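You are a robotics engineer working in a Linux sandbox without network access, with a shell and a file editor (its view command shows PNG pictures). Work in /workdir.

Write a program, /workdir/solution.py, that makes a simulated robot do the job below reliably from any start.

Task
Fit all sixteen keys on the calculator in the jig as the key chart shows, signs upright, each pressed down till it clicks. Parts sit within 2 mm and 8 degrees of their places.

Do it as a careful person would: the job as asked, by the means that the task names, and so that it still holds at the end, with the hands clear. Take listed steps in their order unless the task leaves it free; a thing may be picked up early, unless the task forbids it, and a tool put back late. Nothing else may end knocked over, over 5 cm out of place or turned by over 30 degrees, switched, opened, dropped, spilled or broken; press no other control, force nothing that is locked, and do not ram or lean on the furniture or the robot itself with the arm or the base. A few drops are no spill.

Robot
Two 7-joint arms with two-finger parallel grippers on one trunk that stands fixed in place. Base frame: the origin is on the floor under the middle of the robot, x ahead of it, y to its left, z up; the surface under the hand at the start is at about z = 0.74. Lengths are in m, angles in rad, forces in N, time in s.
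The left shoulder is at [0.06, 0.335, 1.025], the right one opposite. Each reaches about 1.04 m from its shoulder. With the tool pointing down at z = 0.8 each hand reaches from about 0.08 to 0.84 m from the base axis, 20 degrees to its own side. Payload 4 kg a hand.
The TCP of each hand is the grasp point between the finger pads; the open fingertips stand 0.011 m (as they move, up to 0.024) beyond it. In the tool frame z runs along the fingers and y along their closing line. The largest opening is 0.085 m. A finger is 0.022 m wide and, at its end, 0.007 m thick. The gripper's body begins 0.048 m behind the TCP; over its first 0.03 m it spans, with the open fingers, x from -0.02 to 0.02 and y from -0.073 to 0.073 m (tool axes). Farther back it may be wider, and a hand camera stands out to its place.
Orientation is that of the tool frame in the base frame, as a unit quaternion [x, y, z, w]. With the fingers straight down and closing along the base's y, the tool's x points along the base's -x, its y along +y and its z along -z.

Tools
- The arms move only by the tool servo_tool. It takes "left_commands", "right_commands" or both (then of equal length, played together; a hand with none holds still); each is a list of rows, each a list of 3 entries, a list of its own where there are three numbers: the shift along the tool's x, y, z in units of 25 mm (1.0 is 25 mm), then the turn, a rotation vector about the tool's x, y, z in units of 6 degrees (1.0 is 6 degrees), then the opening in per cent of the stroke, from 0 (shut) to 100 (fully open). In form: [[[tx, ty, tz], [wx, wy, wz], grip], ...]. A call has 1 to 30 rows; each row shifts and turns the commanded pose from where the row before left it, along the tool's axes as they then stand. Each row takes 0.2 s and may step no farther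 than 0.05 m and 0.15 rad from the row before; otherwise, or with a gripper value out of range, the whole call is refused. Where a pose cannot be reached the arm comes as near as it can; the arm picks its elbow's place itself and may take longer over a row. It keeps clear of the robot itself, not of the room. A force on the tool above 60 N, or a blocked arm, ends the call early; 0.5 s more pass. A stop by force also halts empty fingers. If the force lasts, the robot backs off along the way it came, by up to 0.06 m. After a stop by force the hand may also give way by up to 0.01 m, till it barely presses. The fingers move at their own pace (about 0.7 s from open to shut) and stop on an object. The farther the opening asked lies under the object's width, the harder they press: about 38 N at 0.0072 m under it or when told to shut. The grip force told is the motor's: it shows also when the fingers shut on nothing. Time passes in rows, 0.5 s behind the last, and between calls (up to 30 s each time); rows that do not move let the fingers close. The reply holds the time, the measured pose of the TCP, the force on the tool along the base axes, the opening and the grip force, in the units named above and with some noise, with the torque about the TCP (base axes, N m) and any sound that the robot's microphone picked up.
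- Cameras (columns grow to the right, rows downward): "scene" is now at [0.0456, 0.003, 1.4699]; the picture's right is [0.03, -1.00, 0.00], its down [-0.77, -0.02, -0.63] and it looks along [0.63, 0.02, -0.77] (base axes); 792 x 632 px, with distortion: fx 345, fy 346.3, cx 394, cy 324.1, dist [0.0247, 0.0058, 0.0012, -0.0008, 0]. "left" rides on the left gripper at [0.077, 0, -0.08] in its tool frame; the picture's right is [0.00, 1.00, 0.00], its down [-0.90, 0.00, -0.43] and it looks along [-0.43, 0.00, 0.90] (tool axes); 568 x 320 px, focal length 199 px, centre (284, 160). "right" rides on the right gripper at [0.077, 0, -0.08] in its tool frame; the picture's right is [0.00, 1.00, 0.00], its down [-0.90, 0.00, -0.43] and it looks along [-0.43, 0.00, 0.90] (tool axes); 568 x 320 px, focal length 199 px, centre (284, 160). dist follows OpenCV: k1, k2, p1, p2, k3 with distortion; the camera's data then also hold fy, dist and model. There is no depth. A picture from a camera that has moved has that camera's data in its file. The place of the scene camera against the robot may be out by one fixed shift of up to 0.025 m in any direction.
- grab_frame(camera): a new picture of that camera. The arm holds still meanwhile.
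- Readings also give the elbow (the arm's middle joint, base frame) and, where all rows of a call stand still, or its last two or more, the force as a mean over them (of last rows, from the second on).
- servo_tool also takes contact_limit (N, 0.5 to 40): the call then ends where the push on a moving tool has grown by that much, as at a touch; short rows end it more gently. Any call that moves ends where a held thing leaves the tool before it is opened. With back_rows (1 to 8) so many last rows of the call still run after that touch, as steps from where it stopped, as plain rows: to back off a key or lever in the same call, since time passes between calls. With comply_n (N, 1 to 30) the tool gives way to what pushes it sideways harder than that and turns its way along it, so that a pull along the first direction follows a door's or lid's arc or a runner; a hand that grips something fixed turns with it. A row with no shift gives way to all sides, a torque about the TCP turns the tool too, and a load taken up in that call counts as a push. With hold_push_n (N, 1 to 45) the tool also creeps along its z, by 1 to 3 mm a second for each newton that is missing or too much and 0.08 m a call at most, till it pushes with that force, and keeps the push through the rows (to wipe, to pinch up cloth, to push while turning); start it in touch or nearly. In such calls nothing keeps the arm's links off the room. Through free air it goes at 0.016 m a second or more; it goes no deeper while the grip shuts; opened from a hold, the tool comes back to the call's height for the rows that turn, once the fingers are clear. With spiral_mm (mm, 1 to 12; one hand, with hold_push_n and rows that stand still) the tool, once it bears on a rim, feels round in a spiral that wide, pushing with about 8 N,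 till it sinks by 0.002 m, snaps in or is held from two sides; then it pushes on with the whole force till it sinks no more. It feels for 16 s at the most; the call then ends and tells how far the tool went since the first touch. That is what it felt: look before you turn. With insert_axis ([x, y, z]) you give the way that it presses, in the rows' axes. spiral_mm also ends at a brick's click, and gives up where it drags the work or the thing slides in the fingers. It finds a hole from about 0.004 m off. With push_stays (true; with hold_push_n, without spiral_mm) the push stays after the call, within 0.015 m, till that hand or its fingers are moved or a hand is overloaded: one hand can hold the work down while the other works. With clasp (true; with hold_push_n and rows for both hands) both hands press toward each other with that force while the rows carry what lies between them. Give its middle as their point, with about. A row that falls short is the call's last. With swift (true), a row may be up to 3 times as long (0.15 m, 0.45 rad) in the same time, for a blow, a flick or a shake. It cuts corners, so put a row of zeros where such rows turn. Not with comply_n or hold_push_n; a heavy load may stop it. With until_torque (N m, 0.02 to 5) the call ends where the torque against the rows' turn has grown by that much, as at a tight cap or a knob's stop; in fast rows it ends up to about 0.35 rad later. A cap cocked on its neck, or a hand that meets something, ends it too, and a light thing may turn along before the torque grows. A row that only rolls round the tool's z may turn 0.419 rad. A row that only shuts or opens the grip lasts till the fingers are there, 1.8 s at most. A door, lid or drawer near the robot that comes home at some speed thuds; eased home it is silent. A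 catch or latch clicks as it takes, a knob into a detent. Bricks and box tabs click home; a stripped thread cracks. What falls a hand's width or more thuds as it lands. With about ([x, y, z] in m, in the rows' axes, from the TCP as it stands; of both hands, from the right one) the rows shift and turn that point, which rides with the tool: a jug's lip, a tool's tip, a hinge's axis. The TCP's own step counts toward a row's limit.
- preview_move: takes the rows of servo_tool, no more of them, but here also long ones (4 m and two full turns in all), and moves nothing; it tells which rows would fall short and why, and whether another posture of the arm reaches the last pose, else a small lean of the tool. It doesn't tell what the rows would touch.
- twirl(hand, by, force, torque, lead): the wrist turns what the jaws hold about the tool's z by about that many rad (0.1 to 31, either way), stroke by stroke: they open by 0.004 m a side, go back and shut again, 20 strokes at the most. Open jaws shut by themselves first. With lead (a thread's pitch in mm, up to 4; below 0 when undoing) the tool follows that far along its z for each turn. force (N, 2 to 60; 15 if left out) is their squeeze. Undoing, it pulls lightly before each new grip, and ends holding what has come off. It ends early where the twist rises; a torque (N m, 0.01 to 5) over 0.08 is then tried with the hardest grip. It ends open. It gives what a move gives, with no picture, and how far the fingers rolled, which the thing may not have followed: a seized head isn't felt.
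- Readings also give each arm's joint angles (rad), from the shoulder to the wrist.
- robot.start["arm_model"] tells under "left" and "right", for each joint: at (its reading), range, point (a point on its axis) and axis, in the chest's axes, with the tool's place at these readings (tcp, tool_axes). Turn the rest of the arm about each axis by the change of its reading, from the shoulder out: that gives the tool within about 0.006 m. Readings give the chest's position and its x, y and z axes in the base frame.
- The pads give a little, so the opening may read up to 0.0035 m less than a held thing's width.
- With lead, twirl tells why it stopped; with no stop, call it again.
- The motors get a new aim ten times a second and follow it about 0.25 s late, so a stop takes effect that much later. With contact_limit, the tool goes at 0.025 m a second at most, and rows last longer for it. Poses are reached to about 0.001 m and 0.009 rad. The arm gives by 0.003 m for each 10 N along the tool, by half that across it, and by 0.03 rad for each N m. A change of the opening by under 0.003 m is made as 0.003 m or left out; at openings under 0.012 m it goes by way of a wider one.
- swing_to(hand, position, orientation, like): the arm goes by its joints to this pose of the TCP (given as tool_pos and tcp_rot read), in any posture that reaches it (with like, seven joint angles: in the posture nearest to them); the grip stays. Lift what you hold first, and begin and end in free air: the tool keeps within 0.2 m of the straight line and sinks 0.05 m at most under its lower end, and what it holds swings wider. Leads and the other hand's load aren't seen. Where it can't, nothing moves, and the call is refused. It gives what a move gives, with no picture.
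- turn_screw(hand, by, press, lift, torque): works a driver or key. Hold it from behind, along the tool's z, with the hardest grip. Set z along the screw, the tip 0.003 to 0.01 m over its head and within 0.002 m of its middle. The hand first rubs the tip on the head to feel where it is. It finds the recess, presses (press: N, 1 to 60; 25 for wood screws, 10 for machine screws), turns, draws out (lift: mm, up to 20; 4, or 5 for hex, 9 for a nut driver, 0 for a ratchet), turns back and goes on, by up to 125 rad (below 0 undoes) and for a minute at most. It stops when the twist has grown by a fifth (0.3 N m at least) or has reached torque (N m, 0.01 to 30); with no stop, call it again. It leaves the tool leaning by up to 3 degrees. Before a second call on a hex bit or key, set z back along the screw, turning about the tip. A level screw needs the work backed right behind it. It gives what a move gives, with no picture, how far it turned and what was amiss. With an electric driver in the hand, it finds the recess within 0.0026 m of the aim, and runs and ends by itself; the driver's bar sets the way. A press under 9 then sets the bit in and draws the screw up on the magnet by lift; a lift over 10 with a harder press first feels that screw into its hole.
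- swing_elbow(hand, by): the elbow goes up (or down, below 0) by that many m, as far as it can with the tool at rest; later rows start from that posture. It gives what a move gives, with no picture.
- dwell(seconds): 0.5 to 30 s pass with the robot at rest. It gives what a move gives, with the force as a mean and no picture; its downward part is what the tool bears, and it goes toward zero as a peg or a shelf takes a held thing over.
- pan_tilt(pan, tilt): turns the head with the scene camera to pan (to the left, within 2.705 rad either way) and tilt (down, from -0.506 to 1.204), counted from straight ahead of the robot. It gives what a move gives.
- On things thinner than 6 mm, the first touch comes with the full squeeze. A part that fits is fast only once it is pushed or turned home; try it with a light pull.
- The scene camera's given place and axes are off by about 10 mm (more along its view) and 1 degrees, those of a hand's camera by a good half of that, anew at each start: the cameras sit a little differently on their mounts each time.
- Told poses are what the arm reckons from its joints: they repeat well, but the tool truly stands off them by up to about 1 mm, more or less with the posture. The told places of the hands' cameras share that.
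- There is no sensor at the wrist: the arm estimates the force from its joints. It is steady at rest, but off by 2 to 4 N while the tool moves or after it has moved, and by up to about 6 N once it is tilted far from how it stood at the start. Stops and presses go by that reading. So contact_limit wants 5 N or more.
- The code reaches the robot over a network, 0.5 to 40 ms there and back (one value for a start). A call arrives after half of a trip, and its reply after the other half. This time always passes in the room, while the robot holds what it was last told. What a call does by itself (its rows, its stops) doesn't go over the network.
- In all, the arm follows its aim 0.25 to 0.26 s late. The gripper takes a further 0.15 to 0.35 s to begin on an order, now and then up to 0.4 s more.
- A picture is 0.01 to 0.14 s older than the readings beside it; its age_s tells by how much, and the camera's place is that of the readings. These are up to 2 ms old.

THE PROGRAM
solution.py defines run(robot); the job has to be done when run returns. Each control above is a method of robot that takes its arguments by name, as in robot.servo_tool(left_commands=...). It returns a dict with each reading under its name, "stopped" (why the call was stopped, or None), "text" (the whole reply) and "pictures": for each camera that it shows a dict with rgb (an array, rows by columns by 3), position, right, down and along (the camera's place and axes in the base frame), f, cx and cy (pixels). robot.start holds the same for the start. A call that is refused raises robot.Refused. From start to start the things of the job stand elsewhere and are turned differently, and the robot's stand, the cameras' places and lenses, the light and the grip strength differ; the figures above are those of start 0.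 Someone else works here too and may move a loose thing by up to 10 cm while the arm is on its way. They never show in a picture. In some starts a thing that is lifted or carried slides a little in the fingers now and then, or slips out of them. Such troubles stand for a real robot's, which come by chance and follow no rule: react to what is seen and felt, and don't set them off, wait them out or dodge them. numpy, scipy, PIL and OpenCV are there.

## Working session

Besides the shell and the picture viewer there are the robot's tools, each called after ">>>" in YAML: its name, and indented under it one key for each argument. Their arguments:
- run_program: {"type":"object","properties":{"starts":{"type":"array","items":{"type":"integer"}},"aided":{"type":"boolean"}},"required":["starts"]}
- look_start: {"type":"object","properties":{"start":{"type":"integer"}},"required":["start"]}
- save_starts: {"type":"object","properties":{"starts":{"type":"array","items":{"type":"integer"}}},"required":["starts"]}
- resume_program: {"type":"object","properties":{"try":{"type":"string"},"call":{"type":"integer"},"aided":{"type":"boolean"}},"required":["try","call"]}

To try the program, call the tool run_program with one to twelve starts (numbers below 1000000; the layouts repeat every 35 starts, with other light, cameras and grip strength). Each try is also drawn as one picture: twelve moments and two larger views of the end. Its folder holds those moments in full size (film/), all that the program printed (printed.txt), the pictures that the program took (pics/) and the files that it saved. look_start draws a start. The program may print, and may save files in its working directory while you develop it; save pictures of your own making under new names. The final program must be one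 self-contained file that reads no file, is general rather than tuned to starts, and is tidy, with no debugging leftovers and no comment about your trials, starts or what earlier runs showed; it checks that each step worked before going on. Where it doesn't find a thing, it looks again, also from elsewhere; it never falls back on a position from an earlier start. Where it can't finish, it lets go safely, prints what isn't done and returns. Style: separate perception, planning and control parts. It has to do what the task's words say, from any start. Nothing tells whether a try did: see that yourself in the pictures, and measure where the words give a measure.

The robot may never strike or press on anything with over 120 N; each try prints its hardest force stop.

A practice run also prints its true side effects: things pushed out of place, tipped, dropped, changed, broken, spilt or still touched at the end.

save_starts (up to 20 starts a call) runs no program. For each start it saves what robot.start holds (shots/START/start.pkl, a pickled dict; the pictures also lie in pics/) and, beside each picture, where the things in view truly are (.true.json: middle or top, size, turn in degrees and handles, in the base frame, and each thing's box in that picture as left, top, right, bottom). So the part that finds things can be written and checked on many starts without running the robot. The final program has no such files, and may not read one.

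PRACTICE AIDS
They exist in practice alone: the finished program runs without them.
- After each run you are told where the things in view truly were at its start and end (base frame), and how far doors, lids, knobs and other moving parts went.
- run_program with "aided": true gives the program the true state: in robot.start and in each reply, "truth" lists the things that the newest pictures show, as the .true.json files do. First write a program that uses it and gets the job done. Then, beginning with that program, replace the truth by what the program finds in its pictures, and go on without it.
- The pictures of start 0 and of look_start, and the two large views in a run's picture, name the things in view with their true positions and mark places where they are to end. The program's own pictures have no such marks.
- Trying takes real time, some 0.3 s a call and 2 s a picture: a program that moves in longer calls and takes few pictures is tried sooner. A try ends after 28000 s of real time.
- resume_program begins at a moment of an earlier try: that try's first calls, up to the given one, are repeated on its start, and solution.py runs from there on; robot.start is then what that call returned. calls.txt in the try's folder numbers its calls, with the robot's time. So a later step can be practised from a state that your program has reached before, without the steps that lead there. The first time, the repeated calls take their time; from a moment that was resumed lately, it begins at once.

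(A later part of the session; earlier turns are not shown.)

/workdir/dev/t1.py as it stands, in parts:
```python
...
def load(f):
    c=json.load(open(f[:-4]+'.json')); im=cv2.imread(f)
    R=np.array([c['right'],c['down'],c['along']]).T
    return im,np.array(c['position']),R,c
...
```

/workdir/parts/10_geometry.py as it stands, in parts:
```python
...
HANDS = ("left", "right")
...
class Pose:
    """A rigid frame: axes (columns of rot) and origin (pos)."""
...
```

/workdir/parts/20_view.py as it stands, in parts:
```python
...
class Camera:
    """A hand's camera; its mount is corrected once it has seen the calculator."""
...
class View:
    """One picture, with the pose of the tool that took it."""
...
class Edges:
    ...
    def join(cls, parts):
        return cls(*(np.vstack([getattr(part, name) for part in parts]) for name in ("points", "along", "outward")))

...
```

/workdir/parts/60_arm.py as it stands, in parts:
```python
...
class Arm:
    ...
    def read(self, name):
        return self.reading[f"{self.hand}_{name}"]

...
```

```bash
cd /workdir && ls -la . parts dev runs && wc -l parts/*
```

```text
.:
total 72
drwxr-xr-x 10 agent agent  4096 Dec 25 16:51 .
drwxr-xr-x 22 root  root   4096 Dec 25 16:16 ..
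drwxr-xr-x  2 agent agent  4096 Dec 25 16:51 __pycache__
drwxr-xr-x  2 agent agent  4096 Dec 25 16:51 dev
drwxr-xr-x  2 agent agent  4096 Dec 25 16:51 parts
drwxr-xr-x  2 agent agent  4096 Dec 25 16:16 pics
drwxr-xr-x 11 agent agent  4096 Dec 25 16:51 runs
drwxr-xr-x 37 agent agent  4096 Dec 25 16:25 shots
-rw-r--r--  1 agent agent 26882 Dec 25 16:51 solution.py
drwxr-xr-x  3 agent agent  4096 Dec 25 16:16 start0
drwxr-xr-x  2 agent agent  4096 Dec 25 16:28 v

dev:
total 48
drwxr-xr-x  2 agent agent 4096 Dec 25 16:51 .
drwxr-xr-x 10 agent agent 4096 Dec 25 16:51 ..
-rw-r--r--  1 agent agent 1647 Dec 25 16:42 base.py
-rwxr-xr-x  1 agent agent  401 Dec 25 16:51 build.sh
-rw-r--r--  1 agent agent  260 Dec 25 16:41 cal12.pkl
-rw-r--r--  1 agent agent 3080 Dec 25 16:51 collect1.py
-rw-r--r--  1 agent agent  796 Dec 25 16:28 mont.py
-rw-r--r--  1 agent agent  967 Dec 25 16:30 t1.py
-rw-r--r--  1 agent agent 2349 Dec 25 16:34 t2.py
-rw-r--r--  1 agent agent  671 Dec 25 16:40 t3.py
-rw-r--r--  1 agent agent 1235 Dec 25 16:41 t4.py
-rw-r--r--  1 agent agent  794 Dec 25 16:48 t5.py

parts:
total 48
drwxr-xr-x  2 agent agent 4096 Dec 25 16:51 .
drwxr-xr-x 10 agent agent 4096 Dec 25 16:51 ..
-rw-r--r--  1 agent agent  579 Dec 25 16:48 00_head.py
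-rw-r--r--  1 agent agent  523 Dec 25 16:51 05_dev.py
-rw-r--r--  1 agent agent 2885 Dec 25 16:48 10_geometry.py
-rw-r--r--  1 agent agent 1399 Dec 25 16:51 15_things.py
-rw-r--r--  1 agent agent 7603 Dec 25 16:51 20_view.py
-rw-r--r--  1 agent agent 4484 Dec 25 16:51 22_calc.py
-rw-r--r--  1 agent agent 2771 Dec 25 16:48 40_reach.py
-rw-r--r--  1 agent agent 3558 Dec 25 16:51 60_arm.py

runs:
total 44
drwxr-xr-x 11 agent agent 4096 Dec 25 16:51 .
drwxr-xr-x 10 agent agent 4096 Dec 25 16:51 ..
drwxr-xr-x  3 agent agent 4096 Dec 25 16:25 003_start4
drwxr-xr-x  4 agent agent 4096 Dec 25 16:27 004_start12
drwxr-xr-x  4 agent agent 4096 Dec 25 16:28 005_start12
drwxr-xr-x  4 agent agent 4096 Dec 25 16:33 006_start12
drwxr-xr-x  4 agent agent 4096 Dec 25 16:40 007_start12
drwxr-xr-x  4 agent agent 4096 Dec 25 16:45 008_start12
drwxr-xr-x  4 agent agent 4096 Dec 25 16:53 009_start12
drwxr-xr-x  4 agent agent 4096 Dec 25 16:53 009_start24
drwxr-xr-x  4 agent agent 4096 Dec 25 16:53 009_start4
   16 parts/00_head.py
    9 parts/05_dev.py
  100 parts/10_geometry.py
   33 parts/15_things.py
  167 parts/20_view.py
   88 parts/22_calc.py
   63 parts/40_reach.py
   93 parts/60_arm.py
  569 total
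```

```bash
cd /workdir && cat parts/00_head.py parts/05_dev.py parts/10_geometry.py parts/15_things.py parts/20_view.py
```

```text
"""Fit the sixteen keys on the calculator in the jig, as the key chart shows.

The program has four parts: geometry (frames and the sizes of things),
perception (what the hand cameras show), planning (reach, clearance, grasps)
and control (moves of the arms and the steps of the job).
Lengths are in m and angles in rad unless a name says otherwise.
"""
import itertools
from dataclasses import dataclass, field

import cv2
import numpy as np
from scipy import ndimage
from scipy.optimize import least_squares, linear_sum_assignment
from scipy.spatial.transform import Rotation

import pickle, time, zlib  #DEV
np.set_printoptions(precision=4, suppress=True, linewidth=200)  #DEV
VIEWS = []  #DEV
TAG = ['']  #DEV
def log(*a):  #DEV
    print(*a, flush=True)  #DEV
def record(view, arm):  #DEV
    VIEWS.append(dict(tag=TAG[0], hand=arm.hand, rot=view.tool.rot, pos=view.tool.pos, gap=view.gap, f=view.focal, t=arm.reading['t'], mount=(arm.camera.mount.rot, arm.camera.mount.pos), q=arm.read('joint angles'), truth=arm.reading.get('truth')))  #DEV
    pickle.dump(VIEWS, open('views.pkl', 'wb'))  #DEV

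# =============================================================================
# Geometry
# =============================================================================

MM = 0.001
UP = np.array([0.0, 0.0, 1.0])
HANDS = ("left", "right")


def turn(axis, angle):
    """Rotation matrix about a unit axis."""
    return Rotation.from_rotvec(np.asarray(axis, float) * angle).as_matrix()


def unit(vector):
    return vector / max(np.linalg.norm(vector), 1e-12)


def wrap(angle):
    return (angle + np.pi) % (2 * np.pi) - np.pi


class Pose:
    """A rigid frame: axes (columns of rot) and origin (pos)."""

    def __init__(self, rot=None, pos=(0, 0, 0)):
        self.rot = np.eye(3) if rot is None else np.asarray(rot, float)
        self.pos = np.asarray(pos, float)

    @classmethod
    def flat(cls, x, y, z, yaw):
        return cls(turn(UP, yaw), (x, y, z))

    @classmethod
    def nudge(cls, six):
        """The small motion made of a shift and a rotation vector."""
        return cls(Rotation.from_rotvec(six[3:6]).as_matrix(), six[:3])

    def __matmul__(self, other):
        return Pose(self.rot @ other.rot, self.rot @ other.pos + self.pos)

    def __call__(self, points):
        return np.asarray(points, float) @ self.rot.T + self.pos

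    def inverse(self):
        return Pose(self.rot.T, -self.rot.T @ self.pos)

    def shifted(self, shift):
        return Pose(self.rot, self.pos + shift)

    def raised(self, height):
        return self.shifted(UP * height)

    @property
    def yaw(self):
        return np.arctan2(self.rot[1, 0], self.rot[0, 0])

    @property
    def tilt(self):
        return np.arccos(np.clip(self.rot[2, 2], -1, 1))

    def angle_to(self, other):
        return np.arccos(np.clip((np.trace(self.rot.T @ other.rot) - 1) / 2, -1, 1))


def box(x0, x1, y0, y1, z0, z1):
    """An upright box, given in mm, as its low and high corner in m."""
    return np.array([[x0, y0, z0], [x1, y1, z1]], float) * MM


def corners(extent):
    return np.array(list(itertools.product(*extent.T)))


FINGERS_DOWN = np.diag([-1.0, 1.0, -1.0])


def tool_rot(yaw, lean=(0.0, 0.0, 0.0)):
    """Fingers down, turned by yaw, then leant by a level rotation vector."""
    return Rotation.from_rotvec(lean).as_matrix() @ turn(UP, yaw) @ FINGERS_DOWN


def yaw_and_lean(rot):
    """The inverse of tool_rot."""
    axis = np.cross(UP, -rot[:, 2])
    lean = unit(axis) * np.arctan2(np.linalg.norm(axis), -rot[2, 2])
    level = Rotation.from_rotvec(-lean).as_matrix() @ rot @ FINGERS_DOWN
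    return np.arctan2(level[1, 0], level[0, 0]), lean


# The hand, in the tool frame.
STROKE = 0.085
CAMERA_MOUNT = Pose(turn((0, 1, 0), -np.radians(25.47)) @ turn(UP, np.pi / 2), (0.077, 0, -0.08))


def fingertip(gap):
    """How far the fingertips stand beyond the TCP at this opening."""
    return np.sqrt(0.057 ** 2 - (gap / 2 - 0.006) ** 2) - 0.0327


# A key, in its own frame: origin at the middle of the sign's face, x to the
# sign's right, y to the sign's top, z out of the face.
CAP = box(-11, 11, -8.5, 8.5, -10, 0)
STEM = box(-4, 4, -2.5, 2.5, -20, -10)
KEY_MIDDLE = np.array([0, 0, -7 * MM])
KEY_CORNERS = np.vstack([corners(CAP), corners(STEM)])
KEY_HEIGHT, STEM_LENGTH = 20 * MM, 10 * MM

# The calculator in its jig: origin on the bench under the middle of the
# sockets, x to the right along the rows, y towards the display.
BENCH_HEIGHT_GUESS = 0.74
DECK_HEIGHT = 26 * MM
SOCKET_RIM = np.array([9.8, 6.4]) * MM
CELLS = list(itertools.product(range(4), range(4)))
JIG_PLATE = box(-84, 84, -66, 114, 0, 5.5)
DECK = box(-61, 61, -50, 50, 0, 26)
JIG_BOXES = [JIG_PLATE, DECK, box(-61, 61, 50, 75, 0, 34), box(-61, 61, 75, 100, 0, 40)] + [
    box(x0, x1, y0, y1, 0, 22) for x0, x1, y0, y1 in (
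        (-73, -33, -62, -50), (33, 73, -62, -50), (-73, -61, -62, -20), (61, 73, -62, -20),
        (-73, -33, 100, 112), (33, 73, 100, 112), (-73, -61, 70, 112), (61, 73, 70, 112))]


def socket(cell):
    """The mouth of the socket in this row (0 at the display) and column (0 at the left)."""
    row, column = cell
    return np.array([(column - 1.5) * 27 * MM, (1.5 - row) * 22 * MM, DECK_HEIGHT])


def seat(cell):
    """The pose of a key that is pressed home there."""
    return Pose(pos=socket(cell) + UP * (KEY_HEIGHT - STEM_LENGTH))


# =============================================================================
# Perception: pictures
# =============================================================================

def sample(image, pixels):
    """Interpolated values of an image at (..., 2) pixel positions."""
    flat = np.asarray(pixels, np.float32).reshape(-1, 2)
    padded = np.zeros((-(-len(flat) // 512) * 512, 2), np.float32)
    padded[:len(flat)] = flat
    values = cv2.remap(image, padded.reshape(-1, 512, 2), None, cv2.INTER_LINEAR, borderMode=cv2.BORDER_REPLICATE)
    channels = image.shape[2:]
    return values.reshape((-1,) + channels)[:len(flat)].reshape(pixels.shape[:-1] + channels)


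def finger_boxes(gap):
    """Pads, their backs and the knuckles at this opening, in the tool frame."""
    half, tip = gap / 2 / MM, fingertip(gap) / MM
    one = [(11, half, half + 7.5, tip - 38, tip), (11, half + 7, half + 15, tip - 45, tip - 9),
           (19, half - 2, half + 32, tip - 75, tip - 37)]
    return [box(-x, x, *sorted((side * y0, side * y1)), z0, z1) for x, y0, y1, z0, z1 in one for side in (1, -1)]


class Camera:
    """A hand's camera; its mount is corrected once it has seen the calculator."""

    def __init__(self, hand):
        self.hand = hand
        self.mount = CAMERA_MOUNT


class View:
    """One picture, with the pose of the tool that took it."""

    def __init__(self, camera, picture, tool, gap):
        self.camera, self.tool, self.gap = camera, tool, gap
        self.rgb = np.asarray(picture["rgb"], np.float32)
        self.grey = self.rgb.mean(axis=2)
        self.focal = picture["f"]
        self.centre = np.array([picture["cx"], picture["cy"]]) - 0.5
        self.cache = {}

    @property
    def eye(self):
        return self.tool @ self.camera.mount

    def project(self, points, eye=None):
        local = (eye or self.eye).inverse()(points)
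        return local[..., :2] / np.maximum(local[..., 2:], 1e-3) * self.focal + self.centre

    def rays(self, pixels):
        flat = (np.asarray(pixels, float) - self.centre) / self.focal
        return np.concatenate([flat, np.ones_like(flat[..., :1])], axis=-1) @ self.eye.rot.T

    def on_level(self, pixels, height):
        """Where the rays through these pixels meet a level plane."""
        rays, origin = self.rays(pixels), self.eye.pos
        return origin + rays * (height - origin[2]) / np.minimum(rays[..., 2:], -1e-3)

    def pixel_size(self, point):
        return self.eye.inverse()(point)[..., 2] / self.focal

    def outline(self, points, mask, value=1):
        """Draw the convex hull of points in space into a mask."""
        if self.eye.inverse()(points)[:, 2].min() > 0.004:
            hull = cv2.convexHull(np.round(self.project(points) * 8).astype(np.int32))
            cv2.fillConvexPoly(mask, hull, value, shift=3)

    def cached(self, name, make):
        key = (name, id(self.camera.mount))
        if key not in self.cache:
            self.cache[key] = make()
        return self.cache[key]

    @property
    def clear(self):
        """1 where the picture shows the room, 0 on the hand's own fingers and at its rim."""
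        def make():
            mask = np.zeros(self.grey.shape, np.uint8)
            for extent in finger_boxes(self.gap):
                self.outline(self.tool(corners(extent)), mask)
            for side in (1, -1):
                knuckle = corners(finger_boxes(self.gap)[4 if side > 0 else 5])
                self.outline(self.tool(np.vstack([knuckle, corners(box(-20, 20, 0, 75 * side, -70, -48))])), mask)
            mask[[0, -1], :] = mask[:, [0, -1]] = 1
            return 1.0 - cv2.dilate(mask, np.ones((3, 3), np.uint8)).astype(np.float32)
        return self.cached("clear", make)

    def shows(self, points):
        return sample(self.clear, self.project(points)) > 0.9

    @property
    def bench(self):
        """From 0 to 1: how much each pixel has the bench's blue-green colour."""
        def make():
            red, green, blue = np.moveaxis(cv2.GaussianBlur(self.rgb, (0, 0), 0.6), 2, 0)
            level = green + 6
            return (np.clip(((green - red) / level - 0.10) / 0.16, 0, 1)
                    * np.clip((1.22 - blue / level) / 0.2, 0, 1)).astype(np.float32)
        return self.cached("bench", make)

    def rectify(self, frame, size, step, image=None):
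        """The plane z = 0 of a frame as a picture (y upward), size (x, y) about its origin."""
        return sample(self.rgb if image is None else image, self.project(frame(plane_grid(size, step))))


def plane_grid(size, step):
    columns, rows = (np.arange(round(length / step)) - (round(length / step) - 1) / 2 for length in size)
    x, y = np.meshgrid(columns * step, -rows * step)
    return np.stack([x, y, np.zeros_like(x)], axis=-1)


@dataclass
class Edges:
    """Points on the edges of a thing, each with the edge's direction and a direction across it."""
    points: np.ndarray
    along: np.ndarray
    outward: np.ndarray

    @classmethod
    def rectangle(cls, middle, size, spacing, margin=0.6 * MM):
        """The rim of a level rectangle."""
        parts = []
        for axis, sign in itertools.product((0, 1), (1, -1)):
            along, outward = np.eye(3)[1 - axis], np.eye(3)[axis] * sign
            half = size[1 - axis] / 2 - margin
            steps = np.linspace(-half, half, max(2, round(2 * half / spacing) + 1))[:, None]
            parts.append(cls(middle + outward * size[axis] / 2 + steps * along,
                             np.tile(along, (len(steps), 1)), np.tile(outward, (len(steps), 1))))
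        return cls.join(parts)

    @classmethod
    def join(cls, parts):
        return cls(*(np.vstack([getattr(part, name) for part in parts]) for name in ("points", "along", "outward")))

    def __getitem__(self, chosen):
        return Edges(self.points[chosen], self.along[chosen], self.outward[chosen])

    def in_view(self, view, pose):
        """Pixel positions and outward unit normals."""
        pixels = view.project(pose(self.points))
        along = view.project(pose(self.points + self.along * MM)) - pixels
        outward = view.project(pose(self.points + self.outward * MM)) - pixels
        normals = along[:, ::-1] * (1, -1) / (np.linalg.norm(along, axis=1, keepdims=True) + 1e-9)
        return pixels, normals * np.where((normals * outward).sum(axis=1) < 0, -1, 1)[:, None]


def find_edges(image, pixels, normals, reach, polarity=0):
    """Seek the steepest step within reach along each normal: its pixel position and its slope.

    With polarity 1 the image has to get brighter along the normal, with -1 darker.
    """
    offsets = np.arange(-reach - 0.75, reach + 0.76, 0.5)
    across = normals[:, ::-1] * (1, -1)
    line = pixels[:, None] + offsets[None, :, None] * normals[:, None]
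    profile = sum(sample(image, line + side * across[:, None]) for side in (-0.7, 0, 0.7)) / 3
    slope = profile[:, 2:] - profile[:, :-2]
    slope = np.linalg.norm(slope, axis=2) if slope.ndim == 3 else polarity * slope if polarity else abs(slope)
    offsets = offsets[1:-1]
    near = np.exp(-0.5 * (offsets / (1.2 * reach)) ** 2)
    peaks = (slope[:, 1:-1] >= slope[:, :-2]) & (slope[:, 1:-1] >= slope[:, 2:])
    best = np.argmax(slope[:, 1:-1] * near[1:-1] * peaks, axis=1) + 1
    rows = np.arange(len(pixels))
    before, top, after = (slope[rows, best + k] for k in (-1, 0, 1))
    shift = offsets[best] + 0.5 * np.clip(0.5 * (after - before) / np.maximum(2 * top - before - after, 1e-6), -1, 1)
    return pixels + shift[:, None] * normals, np.maximum(top, 0) * peaks[rows, best - 1]
```

```bash
cd /workdir && cat parts/22_calc.py parts/40_reach.py parts/60_arm.py dev/collect1.py dev/build.sh dev/mont.py
```

```text
# =============================================================================
# Perception: the calculator
# =============================================================================

def dark_spots(view, height):
    """Middles of the socket-sized dark spots, as points on a level plane."""
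    light = cv2.morphologyEx(view.grey, cv2.MORPH_CLOSE, np.ones((19, 19), np.uint8))
    dark = ((view.grey < 0.68 * light) & (light > 45)).astype(np.uint8)
    _, _, stats, middles = cv2.connectedComponentsWithStats(dark)
    points = view.on_level(middles[1:], height)
    area = stats[1:, cv2.CC_STAT_AREA] * view.pixel_size(points) ** 2
    return points[(area > 12 * MM ** 2) & (area < 130 * MM ** 2) & view.shows(points)]


def find_calculator(view, bench):
    """The calculator's frame from its grid of empty sockets, or None."""
    spots = dark_spots(view, bench + DECK_HEIGHT)[:, :2]
    grid = np.array([socket(cell)[:2] for cell in CELLS])
    best, best_count = None, 11
    for a, b in itertools.permutations(range(len(spots)), 2):
        step = spots[b] - spots[a]
        if abs(np.linalg.norm(step) - 81 * MM) > 6 * MM:
            continue
        rot = turn(UP, np.arctan2(step[1], step[0]))[:2, :2]
        for row in range(4):
            guess = (grid - grid[4 * row] - (40.5 * MM, 0)) @ rot.T + (spots[a] + spots[b]) / 2
            misses = np.linalg.norm(guess[:, None] - spots[None], axis=2)
            hit = misses.min(axis=1) < 4.5 * MM
            if hit.sum() > best_count:
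                best, best_count = (grid[hit], spots[misses.argmin(axis=1)[hit]]), hit.sum()
    if best is None:
        return None
    model, seen = (points[:, 0] + 1j * points[:, 1] for points in best)
    yaw = np.angle(np.vdot(model - model.mean(), seen - seen.mean()))
    origin = seen.mean() - model.mean() * np.exp(1j * yaw)

    def bench_under_display(frame):
        patch = plane_grid((0.1, 0.02), 0.005) + (0, 0.09, DECK_HEIGHT)
        return sample(view.bench, view.project(frame(patch))).mean()
    return min((Pose.flat(origin.real, origin.imag, bench, yaw + flip) for flip in (0, np.pi)),
               key=bench_under_display)


def socket_rims(view, frame, cells, reach):
    """The rims of these empty sockets as measured: points on the calculator, pixels and normals."""
    rims = Edges.join([Edges.rectangle(socket(cell), SOCKET_RIM, 2 * MM, 1.6 * MM) for cell in cells])
    rims = rims[view.shows(frame(rims.points + rims.outward * 2 * MM))]
    if len(rims.points) == 0:
        return rims.points, np.zeros((0, 2)), np.zeros((0, 2))
    pixels, normals = rims.in_view(view, frame)
    found, slope = find_edges(view.grey, pixels, normals, reach, polarity=1)
    sharp = slope > 0.1 * sample(view.grey, found + 2 * normals)
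    return rims.points[sharp], found[sharp], normals[sharp]


def calibrate(camera, views, bench):
    """Correct the camera's mount from views of the empty sockets; the calculator's frame, or None."""
    sightings = [(view, find_calculator(view, bench)) for view in views]
    sightings = [(view, frame) for view, frame in sightings if frame is not None]
    if len(sightings) < 4:
        return None
    first, grid = sightings[0][1], np.array([socket(cell) for cell in CELLS])
    spread = np.array([6 * MM] * 3 + [0.012] * 3)

    def unpack(x):
        return CAMERA_MOUNT @ Pose.nudge(x), Pose.flat(*(first.pos + (x[6], x[7], 0)), first.yaw + x[8])

    def solve(x, measured):
        def misfit(x):
            mount, frame = unpack(x)
            errors = [((view.project(frame(points), view.tool @ mount) - pixels) * normals).sum(axis=1)
                      for view, points, pixels, normals in measured]
            return np.concatenate(errors + [x[:6] / spread])
        return least_squares(misfit, x, loss="soft_l1", f_scale=0.7, x_scale=0.01)

    def middles(view, frame):
        if np.cos(frame.yaw - first.yaw) < 0:
            frame = frame @ Pose.flat(0, 0, 0, np.pi)
        return view, np.repeat(grid, 2, 0), np.repeat(view.project(frame(grid)), 2, 0), np.tile(np.eye(2), (16, 1))
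    fit = solve(np.zeros(9), [middles(*sighting) for sighting in sightings])
    for reach in (2.5, 1.5):
        camera.mount, frame = unpack(fit.x)
        fit = solve(fit.x, [(view, *socket_rims(view, frame, CELLS, reach)) for view, _ in sightings])
    camera.mount, frame = unpack(fit.x)
    camera.residual = np.median(abs(fit.fun)), fit.x  #DEV
    return frame if np.median(abs(fit.fun)) < 0.8 else None


# =============================================================================
# Planning: what the arms reach
# =============================================================================

SHOULDERS = {"left": np.array([0.06, 0.335, 1.025]), "right": np.array([0.06, -0.335, 1.025])}
SIDE = {"left": 1.0, "right": -1.0}
UPPER_ARM, FOREARM, WRIST_TO_TCP = 0.4208, 0.3143, 0.3095
FULL_REACH = 0.722


@dataclass
class Posture:
    """The elbow-up posture for a tool pose. Roll runs from stop (0) to stop (2 pi)."""
    stretch: float
    swing: float
    bend: float
    roll: float
    joints: list

    @property
    def feasible(self):
        return (0.27 < self.stretch < FULL_REACH and 0.22 < self.bend < 1.9
                and abs(self.swing) < 1.9 and 0.15 < self.roll < 2 * np.pi - 0.15)


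def posture(hand, pose):
    along = pose.rot[:, 2]
    span = pose.pos - WRIST_TO_TCP * along - SHOULDERS[hand]
    stretch = np.linalg.norm(span)
    out, left = span / stretch, unit(np.cross(UP, span))
    reach = min(stretch, UPPER_ARM + FOREARM - 1e-4)
    rise = np.arccos(np.clip((UPPER_ARM ** 2 + reach ** 2 - FOREARM ** 2) / (2 * UPPER_ARM * reach), -1, 1))
    upper = np.cos(rise) * out + np.sin(rise) * np.cross(out, left)
    fore = unit(reach * out - UPPER_ARM * upper)
    hinge = unit(np.cross(fore, along))
    swing = np.arctan2(np.cross(left, hinge) @ fore, left @ hinge)
    bend = np.arccos(np.clip(fore @ along, -1, 1))
    roll = np.arctan2(np.cross(pose.rot[:, 1], hinge) @ along, hinge @ pose.rot[:, 1]) % (2 * np.pi)
    side = SIDE[hand]
    joints = [-side * np.arctan2(span[1], span[0]), np.arccos(upper[2]), 0.0,
              np.arccos(np.clip(upper @ fore, -1, 1)), side * swing, bend, side * (np.pi - roll)]
    return Posture(stretch, swing, bend, roll, [float(q) for q in joints])


def glide(start, end, laps=0, step=0.045):
    """Poses from start (left out) to end; yaw goes the short way plus whole laps."""
    (yaw0, lean0), (yaw1, lean1) = yaw_and_lean(start.rot), yaw_and_lean(end.rot)
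    sweep = wrap(yaw1 - yaw0) + 2 * np.pi * laps
    count = max(1, np.linalg.norm(end.pos - start.pos) / step,
                (abs(sweep) + np.linalg.norm(lean1 - lean0)) / 0.14)
    shares = np.linspace(0, 1, int(np.ceil(count)) + 1)[1:]
    return [Pose(tool_rot(yaw0 + s * sweep, lean0 + s * (lean1 - lean0)),
                 start.pos + s * (end.pos - start.pos)) for s in shares]


def glide_within_stops(hand, start, roll, end):
    """The glide whose way round keeps the wrist between its stops."""
    def overrun(path):
        rolls = np.unwrap([roll] + [posture(hand, pose).roll for pose in [start] + path])
        return abs(rolls[-1] - np.pi)
    return min((glide(start, end, laps) for laps in (0, 1, -1)), key=overrun)


# =============================================================================
# Control: one arm
# =============================================================================

class Arm:
    """An arm with its gripper and camera. Keeps track of the commanded pose."""

    def __init__(self, robot, hand):
        self.robot, self.hand = robot, hand
        self.camera = Camera(hand)
        self.reading = robot.start
        self.aim = self.pose
        self.opening = STROKE
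        self.heard = []
        self.camera_offsets = []

    def read(self, name):
        return self.reading[f"{self.hand}_{name}"]

    @property
    def pose(self):
        return Pose(Rotation.from_quat(self.read("tcp_rot")).as_matrix(), self.read("tool_pos"))

    @property
    def gap(self):
        return self.read("finger_gap")

    @property
    def force(self):
        return np.array(self.read("force"))

    @property
    def roll(self):
        return np.pi - SIDE[self.hand] * self.read("joint angles")[6]

    def rows(self, path, start=None):
        rows, last = [], start or self.aim
        for pose in path:
            step = last.inverse() @ pose
            spin = Rotation.from_matrix(step.rot).as_rotvec(degrees=True)
            rows.append([(step.pos / 0.025).tolist(), (spin / 6).tolist(), 100 * self.opening / STROKE])
            last = pose
        return rows

    def note(self, reply):
        self.reading = reply
        if reply.get("heard"):
            self.heard.append(str(reply["heard"]))

    def follow(self, path, settle=0, **options):
        """Run along these poses; whether the arm got through without a stop."""
        path = list(path) + [path[-1]] * settle
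        for first in range(0, len(path), 30):
            part = path[first:first + 30]
            self.note(self.robot.servo_tool(**{f"{self.hand}_commands": self.rows(part)}, **options))
            self.aim = part[-1]
            if self.reading["stopped"]:
                log("stopped", self.hand, self.reading["stopped"], self.force)  #DEV
                self.aim = self.pose
                return False
        return True

    def path_to(self, *poses, step=0.045):
        """A path through these poses that keeps the wrist between its stops."""
        path, last, roll = [], self.aim, self.roll
        for pose in poses:
            if last.angle_to(pose) < 0.1:
                path += glide(last, pose, step=step)
            else:
                leg = glide_within_stops(self.hand, last, roll, pose)
                roll = np.unwrap([roll] + [posture(self.hand, p).roll for p in [last] + leg])[-1]
                path += leg
            last = pose
        return path

    def move(self, *poses, step=0.045, settle=0, **options):
        return self.follow(self.path_to(*poses, step=step), settle, **options)

    def grip(self, opening):
        self.opening = opening
        self.follow([self.aim], settle=1)

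    def look(self):
        """A new picture. The camera's told place is finer than the tool's, but stands off it by a fixed shift."""
        picture = self.robot.grab_frame(camera=self.hand)["pictures"][self.hand]
        axes = np.array([picture["right"], picture["down"], picture["along"]]).T
        tool = Pose(Rotation.from_matrix(axes).as_matrix(), picture["position"]) @ CAMERA_MOUNT.inverse()
        self.camera_offsets.append(tool.pos - self.pose.pos)
        view = View(self.camera, picture, tool.shifted(-np.median(self.camera_offsets, axis=0)), self.gap)
        record(view, self)  #DEV
        return view

def view_from(hand, target, yaw, dist, lean=(0,0,0), off=0.0):
    rot=tool_rot(yaw,lean); eye=Pose(rot)@CAMERA_MOUNT
    d=eye.rot@unit(np.array([0,off,1.0]))
    return Pose(rot,target-d*dist-eye.pos)
def leaned(hand, make, target):
    out=unit((target-SHOULDERS[hand])*[1,1,0])
    for a in np.radians([0,5,10,15,20,25,30]):
        p=make(np.cross(out,UP)*a)
        if posture(hand,p).feasible: return p
    return None
def run(robot):
    arms={h:Arm(robot,h) for h in HANDS}
    def rep(a,tag): log(tag,a.hand,a.reading['t'],(a.pose.pos-a.aim.pos)*1000,round(np.degrees(a.pose.angle_to(a.aim)),1),a.read('joint angles'),'roll %.2f %.2f'%(a.roll,posture(a.hand,a.aim).roll))
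    def park(a):
        a.move(a.aim.raised(max(0,0.93-a.aim.pos[2])),Pose(tool_rot(-SIDE[a.hand]*-1.2),(0.36,0.45*SIDE[a.hand],0.98))); rep(a,'park')
    for a in arms.values():
        park(a)
        if a.read('joint angles')[1]<0:
            try:
                a.note(robot.swing_to(hand=a.hand,position=a.aim.pos.tolist(),orientation=Rotation.from_matrix(a.aim.rot).as_quat().tolist(),like=posture(a.hand,a.aim).joints)); rep(a,'swing')
            except robot.Refused as e: log('refused',e)
    a=arms['left']; TAG[0]='lookout'
    a.move(Pose(tool_rot(0),(0.56,0.03,0.96))); rep(a,'lookout')
    v=a.look(); C=find_calculator(v,0.74); log('calc',C.pos,C.yaw)
    fwd=C.yaw+np.pi/2
    for h in HANDS:
        a=arms[h]; s=SIDE[h]; TAG[0]='cal'; V=[]
        mid=C((0,0,DECK_HEIGHT))
        az=np.arctan2(*(mid-SHOULDERS[h])[1::-1])
        a.move(Pose(tool_rot(az+s*0.5),(0.55,0.05*s,0.93)))
        for yaw,dist,side in [(0.45,0.22,0),(0.45,0.16,0.03),(1.5,0.16,-0.03),(2.5,0.165,0.03),(3.5,0.165,0),(4.7,0.16,0)]:
            tg=mid+turn(UP,az+s*yaw)@[0,side,0]
            p=leaned(h,lambda l:view_from(h,tg,az+s*yaw,dist,l),tg)
            if p is None: log('no pose',yaw); continue
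            a.move(p); rep(a,'cal'); V.append(a.look())
        F=calibrate(a.camera,V,0.74); log('calibrated',F.pos,F.yaw,a.camera.residual)
        a.move(a.aim.raised(0.07)); TAG[0]='survey'
        a.opening=0.0
        for X,Y in [(0.0,0.09),(0.0,0.27),(-0.13,0.27),(-0.13,0.09),(-0.27,0.09),(-0.27,0.27)]:
            tg=C((-s*Y,X+0.11,0))
            az=np.arctan2(*(tg-SHOULDERS[h])[1::-1])
            yaw=fwd if s*wrap(fwd-az)>0.25 else az+s*0.25
            p=leaned(h,lambda l:view_from(h,tg,yaw,0.26,l),tg)
            if p is None: log('no pose',X,Y); continue
            a.move(p); rep(a,'survey'); a.look()
        TAG[0]='chart'
        tg=C((-s*0.03,0.2,0.08)); az=np.arctan2(*(tg-SHOULDERS[h])[1::-1])
        yaw=fwd if s*wrap(fwd-az)>0.25 else az+s*0.25
        p=view_from(h,tg,yaw,0.27,np.cross(turn(UP,yaw)@[1,0,0],UP)*0.5,-0.1)
        log(posture(h,p)); a.move(p); rep(a,'chart'); a.look()
        if h=='left':
            log(robot.preview_move(left_commands=a.rows(glide(a.aim,a.aim.shifted([0.0,-0.5,0]),step=0.1))))
            log(robot.preview_move(left_commands=a.rows(glide(a.aim,a.aim.shifted([0.0,0.05,0]),step=0.1))))
        a.opening=STROKE
        park(a)
#!/bin/bash
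# build.sh            -> development build with #DEV lines
# build.sh final      -> clean build
# build.sh file.py    -> parts (without the job) + that file
cd /workdir
if [ "$1" = final ]; then cat parts/*.py | grep -v '#DEV' > solution.py
elif [ -n "$1" ]; then cat $(ls parts/*.py | grep -v '/9') $1 > solution.py
else cat parts/*.py > solution.py; fi
python3 -m py_compile solution.py
import sys,cv2,numpy as np
# usage: mont.py out cols scale [crop=l,t,r,b] files...
out,cols,sc=sys.argv[1],int(sys.argv[2]),float(sys.argv[3]); fs=sys.argv[4:]
crop=None
if fs[0].startswith('crop='): crop=list(map(int,fs[0][5:].split(','))); fs=fs[1:]
ims=[]
for f in fs:
    im=cv2.imread(f)
    if crop: im=im[crop[1]:crop[3],crop[0]:crop[2]]
    im=cv2.resize(im,None,fx=sc,fy=sc,interpolation=cv2.INTER_CUBIC if sc>1 else cv2.INTER_AREA)
    cv2.putText(im,f.split('/')[-1][:-4],(3,14),0,0.45,(0,255,255),1)
    ims.append(im)
h=max(i.shape[0] for i in ims); w=max(i.shape[1] for i in ims)
ims=[cv2.copyMakeBorder(i,0,h-i.shape[0],0,w-i.shape[1],0) for i in ims]
while len(ims)%cols: ims.append(ims[0]*0)
cv2.imwrite(out,np.vstack([np.hstack(ims[r:r+cols]) for r in range(0,len(ims),cols)]))
```

```bash
cd /workdir && ls runs/009_start12 runs/009_start12/pics | head -80; python3 -c "
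import pickle
V=pickle.load(open('runs/009_start12/views.pkl','rb'))
for i,v in enumerate(V): print(i,v['tag'],v['hand'],v['pos'].round(3),v['gap'])
"; cat runs/009_start24/printed.txt | tail -30
```

```text
runs/009_start12:
calls.txt
film
film.png
pics
printed.txt
solution.py
views.pkl

runs/009_start12/pics:
000_left.json
000_left.png
000_right.json
000_right.png
000_scene.json
000_scene.png
005_left.json
005_left.png
009_left.json
009_left.png
011_left.json
011_left.png
013_left.json
013_left.png
016_left.json
016_left.png
018_left.json
018_left.png
020_left.json
020_left.png
026_left.json
026_left.png
028_left.json
028_left.png
030_left.json
030_left.png
033_left.json
033_left.png
035_left.json
035_left.png
038_left.json
038_left.png
040_left.json
040_left.png
047_right.json
047_right.png
050_right.json
050_right.png
052_right.json
052_right.png
054_right.json
054_right.png
057_right.json
057_right.png
059_right.json
059_right.png
064_right.json
064_right.png
066_right.json
066_right.png
068_right.json
068_right.png
070_right.json
070_right.png
073_right.json
073_right.png
075_right.json
075_right.png
078_right.json
078_right.png
0 lookout left [0.56  0.03  0.959] 0.0853
1 cal left [0.633 0.052 0.884] 0.0853
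2 cal left [0.658 0.082 0.83 ] 0.0853
3 cal left [0.68  0.044 0.831] 0.0853
4 cal left [0.62  0.043 0.835] 0.0853
5 cal left [0.644 0.052 0.835] 0.0853
6 cal left [0.646 0.044 0.831] 0.0853
7 survey left [0.725 0.141 0.895] 0.0
8 survey left [0.724 0.313 0.895] 0.0
9 survey left [0.595 0.313 0.895] 0.0
10 survey left [0.595 0.142 0.896] 0.0
11 survey left [0.455 0.14  0.895] 0.0
12 survey left [0.454 0.314 0.894] 0.0
13 chart left [0.754 0.081 0.965] 0.0
14 cal right [0.633 0.049 0.884] 0.0853
15 cal right [0.649 0.079 0.832] 0.0853
16 cal right [0.631 0.026 0.831] 0.0853
17 cal right [0.671 0.032 0.834] 0.0853
18 cal right [0.644 0.05  0.835] 0.0853
19 cal right [0.645 0.058 0.831] 0.0853
20 survey right [ 0.714 -0.043  0.892] 0.0
21 survey right [ 0.727 -0.215  0.896] 0.0
22 survey right [ 0.598 -0.217  0.896] 0.0
23 survey right [ 0.596 -0.039  0.895] 0.0
24 survey right [ 0.456 -0.041  0.895] 0.0
25 survey right [ 0.458 -0.219  0.895] 0.0
26 chart right [0.755 0.022 0.966] 0.0
cal left 24.6 [-0.649  -0.9458  0.7363] 0.3 [0.761, 0.857, 0.145, 1.232, -0.129, 1.056, 0.7] roll 2.44 2.53
cal left 26.7 [-0.516  -0.7246  1.6363] 0.4 [0.84, 0.916, 0.393, 1.147, -0.344, 1.143, -0.138] roll 3.28 3.50
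cal left 29.1 [-0.1603 -0.4172  1.3503] 0.2 [0.96, 0.977, 0.661, 1.134, -0.579, 1.204, -1.216] roll 4.36 4.71
calibrated [ 0.5477 -0.0502  0.74  ] -1.5699785384787266 (np.float64(0.32989491460056997), array([ 0.0006,  0.0012, -0.0085, -0.0024, -0.0078, -0.0038,  0.0016, -0.0018,  0.0021]))
survey left 38.0 [-0.4469 -1.4505  0.9693] 0.2 [0.386, 0.909, -0.213, 0.934, 0.173, 1.314, 2.58] roll 0.56 0.48
survey left 40.1 [-0.1746 -1.4978 -0.1307] 0.3 [0.08, 0.764, -0.209, 1.236, 0.155, 1.159, 2.782] roll 0.36 0.26
survey left 41.9 [ 0.4975 -0.7121  0.6693] 0.2 [0.07, 0.503, -0.243, 1.733, 0.143, 0.922, 2.756] roll 0.39 0.27
survey left 44.0 [0.9531 0.8411 1.4693] 0.4 [0.436, 0.646, -0.234, 1.464, 0.157, 1.049, 2.435] roll 0.71 0.59
survey left 46.1 [ 0.553  -0.1757  0.6693] 0.2 [0.578, 0.436, -0.26, 1.854, 0.138, 0.871, 2.238] roll 0.90 0.78
survey left 47.6 [0.8029 0.6244 0.8693] 0.4 [0.119, 0.246, -0.257, 2.149, 0.08, 0.756, 2.714] roll 0.43 0.36
Posture(stretch=np.float64(0.6038803109752513), swing=np.float64(0.40595458755361347), bend=np.float64(0.8516327537644366), roll=np.float64(0.8819018299153696), joints=[0.6692016301465068, 0.6987286267313144, 0.0, 1.2283812275499684, 0.40595458755361347, 0.8516327537644366, 2.2596908236744238])
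chart left 50.7 [ 0.0936 -0.3265  1.2565] 0.3 [0.635, 0.695, -0.049, 1.23, 0.445, 0.864, 2.243] roll 0.90 0.88
{'stopped': None, 'text': 'left hand would fall short: row 3, 4, 5 (row 3: joint 4 at its end (1 is at the shoulder); short by 0.097 m and 0.0 rad; no clear posture reaches the last pose from here)', 'left hand would fall short': 'row 3, 4, 5 (row 3: joint 4 at its end (1 is at the shoulder); short by 0.097 m and 0.0 rad; no clear posture reaches the last pose from here)', 'pictures': {}}
{'stopped': None, 'text': 'every row is in reach', 'every row is in reach': '', 'pictures': {}}
park left 55.5 [ 1.6 -0.6  1.6] 0.4 [-0.192, 0.113, 0.213, 1.963, -0.031, 1.068, 2.367] roll 0.77 0.83
cal right 60.5 [ 0.6624 -0.0107 -0.6183] 0.4 [0.33, 0.749, -0.384, 1.347, 0.288, 1.103, 2.473] roll 5.61 5.82
cal right 61.4 [1.0141 0.797  0.1503] 0.3 [0.386, 0.89, -0.363, 1.244, 0.319, 1.066, 2.443] roll 5.58 5.79
cal right 63.5 [0.1035 0.3137 0.0503] 0.1 [0.433, 0.759, -0.126, 1.473, 0.106, 0.92, 1.59] roll 4.73 4.80
cal right 65.6 [0.5328 0.078  0.1363] 0.4 [0.55, 0.833, 0.141, 1.288, -0.127, 1.031, 0.791] roll 3.93 3.83
cal right 67.8 [0.2674 0.2511 0.8363] 0.4 [0.747, 0.808, 0.401, 1.391, -0.346, 1.009, -0.096] roll 3.05 2.78
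cal right 70.1 [ 0.3858 -0.508  -0.4497] 0.4 [0.899, 0.883, 0.689, 1.381, -0.593, 1.086, -1.136] roll 2.01 1.57
Traceback (most recent call last):
  File "solution.py", line 605, in run
    F=calibrate(a.camera,V,0.74); log('calibrated',F.pos,F.yaw,a.camera.residual)
                                                   ^^^^^
AttributeError: 'NoneType' object has no attribute 'pos'
```

```bash
cd /workdir && python3 dev/mont.py v/a.png 3 1 $(ls runs/009_start12/pics/0{26,28,30,33,35,38,40,64,66,68,70,73,75,78}_*.png) runs/009_start12/pics/005_left.png && cat > dev/lib.py <<'EOF'
import sys,glob,pickle,json,os
sys.path.insert(0,'/workdir')
src=''.join(open(f).read() for f in sorted(glob.glob('/workdir/parts/*.py')))
exec(compile(src,'parts','exec'))
from PIL import Image
def load_run(d):
    V=pickle.load(open(d+'/views.pkl','rb'))
    pics=[p for p in sorted(glob.glob(d+'/pics/*.png'),key=lambda p:int(os.path.basename(p).split('_')[0])) if not os.path.basename(p).startswith('000') and 'scene' not in p]
    cams={h:Camera(h) for h in HANDS}
    out=[]
    for v,p in zip(V,pics):
        j=json.load(open(p[:-4]+'.json'))
        pic=dict(rgb=np.array(Image.open(p).convert('RGB')),f=v['f'],cx=284,cy=160)
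        w=View(cams[v['hand']],pic,Pose(v['rot'],v['pos']),v['gap']); w.tag=v['tag']; w.file=p; w.rec=v
        cams[v['hand']].mount=Pose(*v['mount'])
        out.append(w)
    return cams,out
EOF
cat runs/009_start12/pics/026_left.json
```

```text
{"position": [0.6491, 0.1418, 0.9742], "right": [-0.0043, 1.0, -0.0042], "down": [0.9047, 0.0056, 0.426], "along": [0.426, -0.0019, -0.9047], "f": 199.1, "cx": 284.0, "cy": 160.0, "age_s": 0.105}
```

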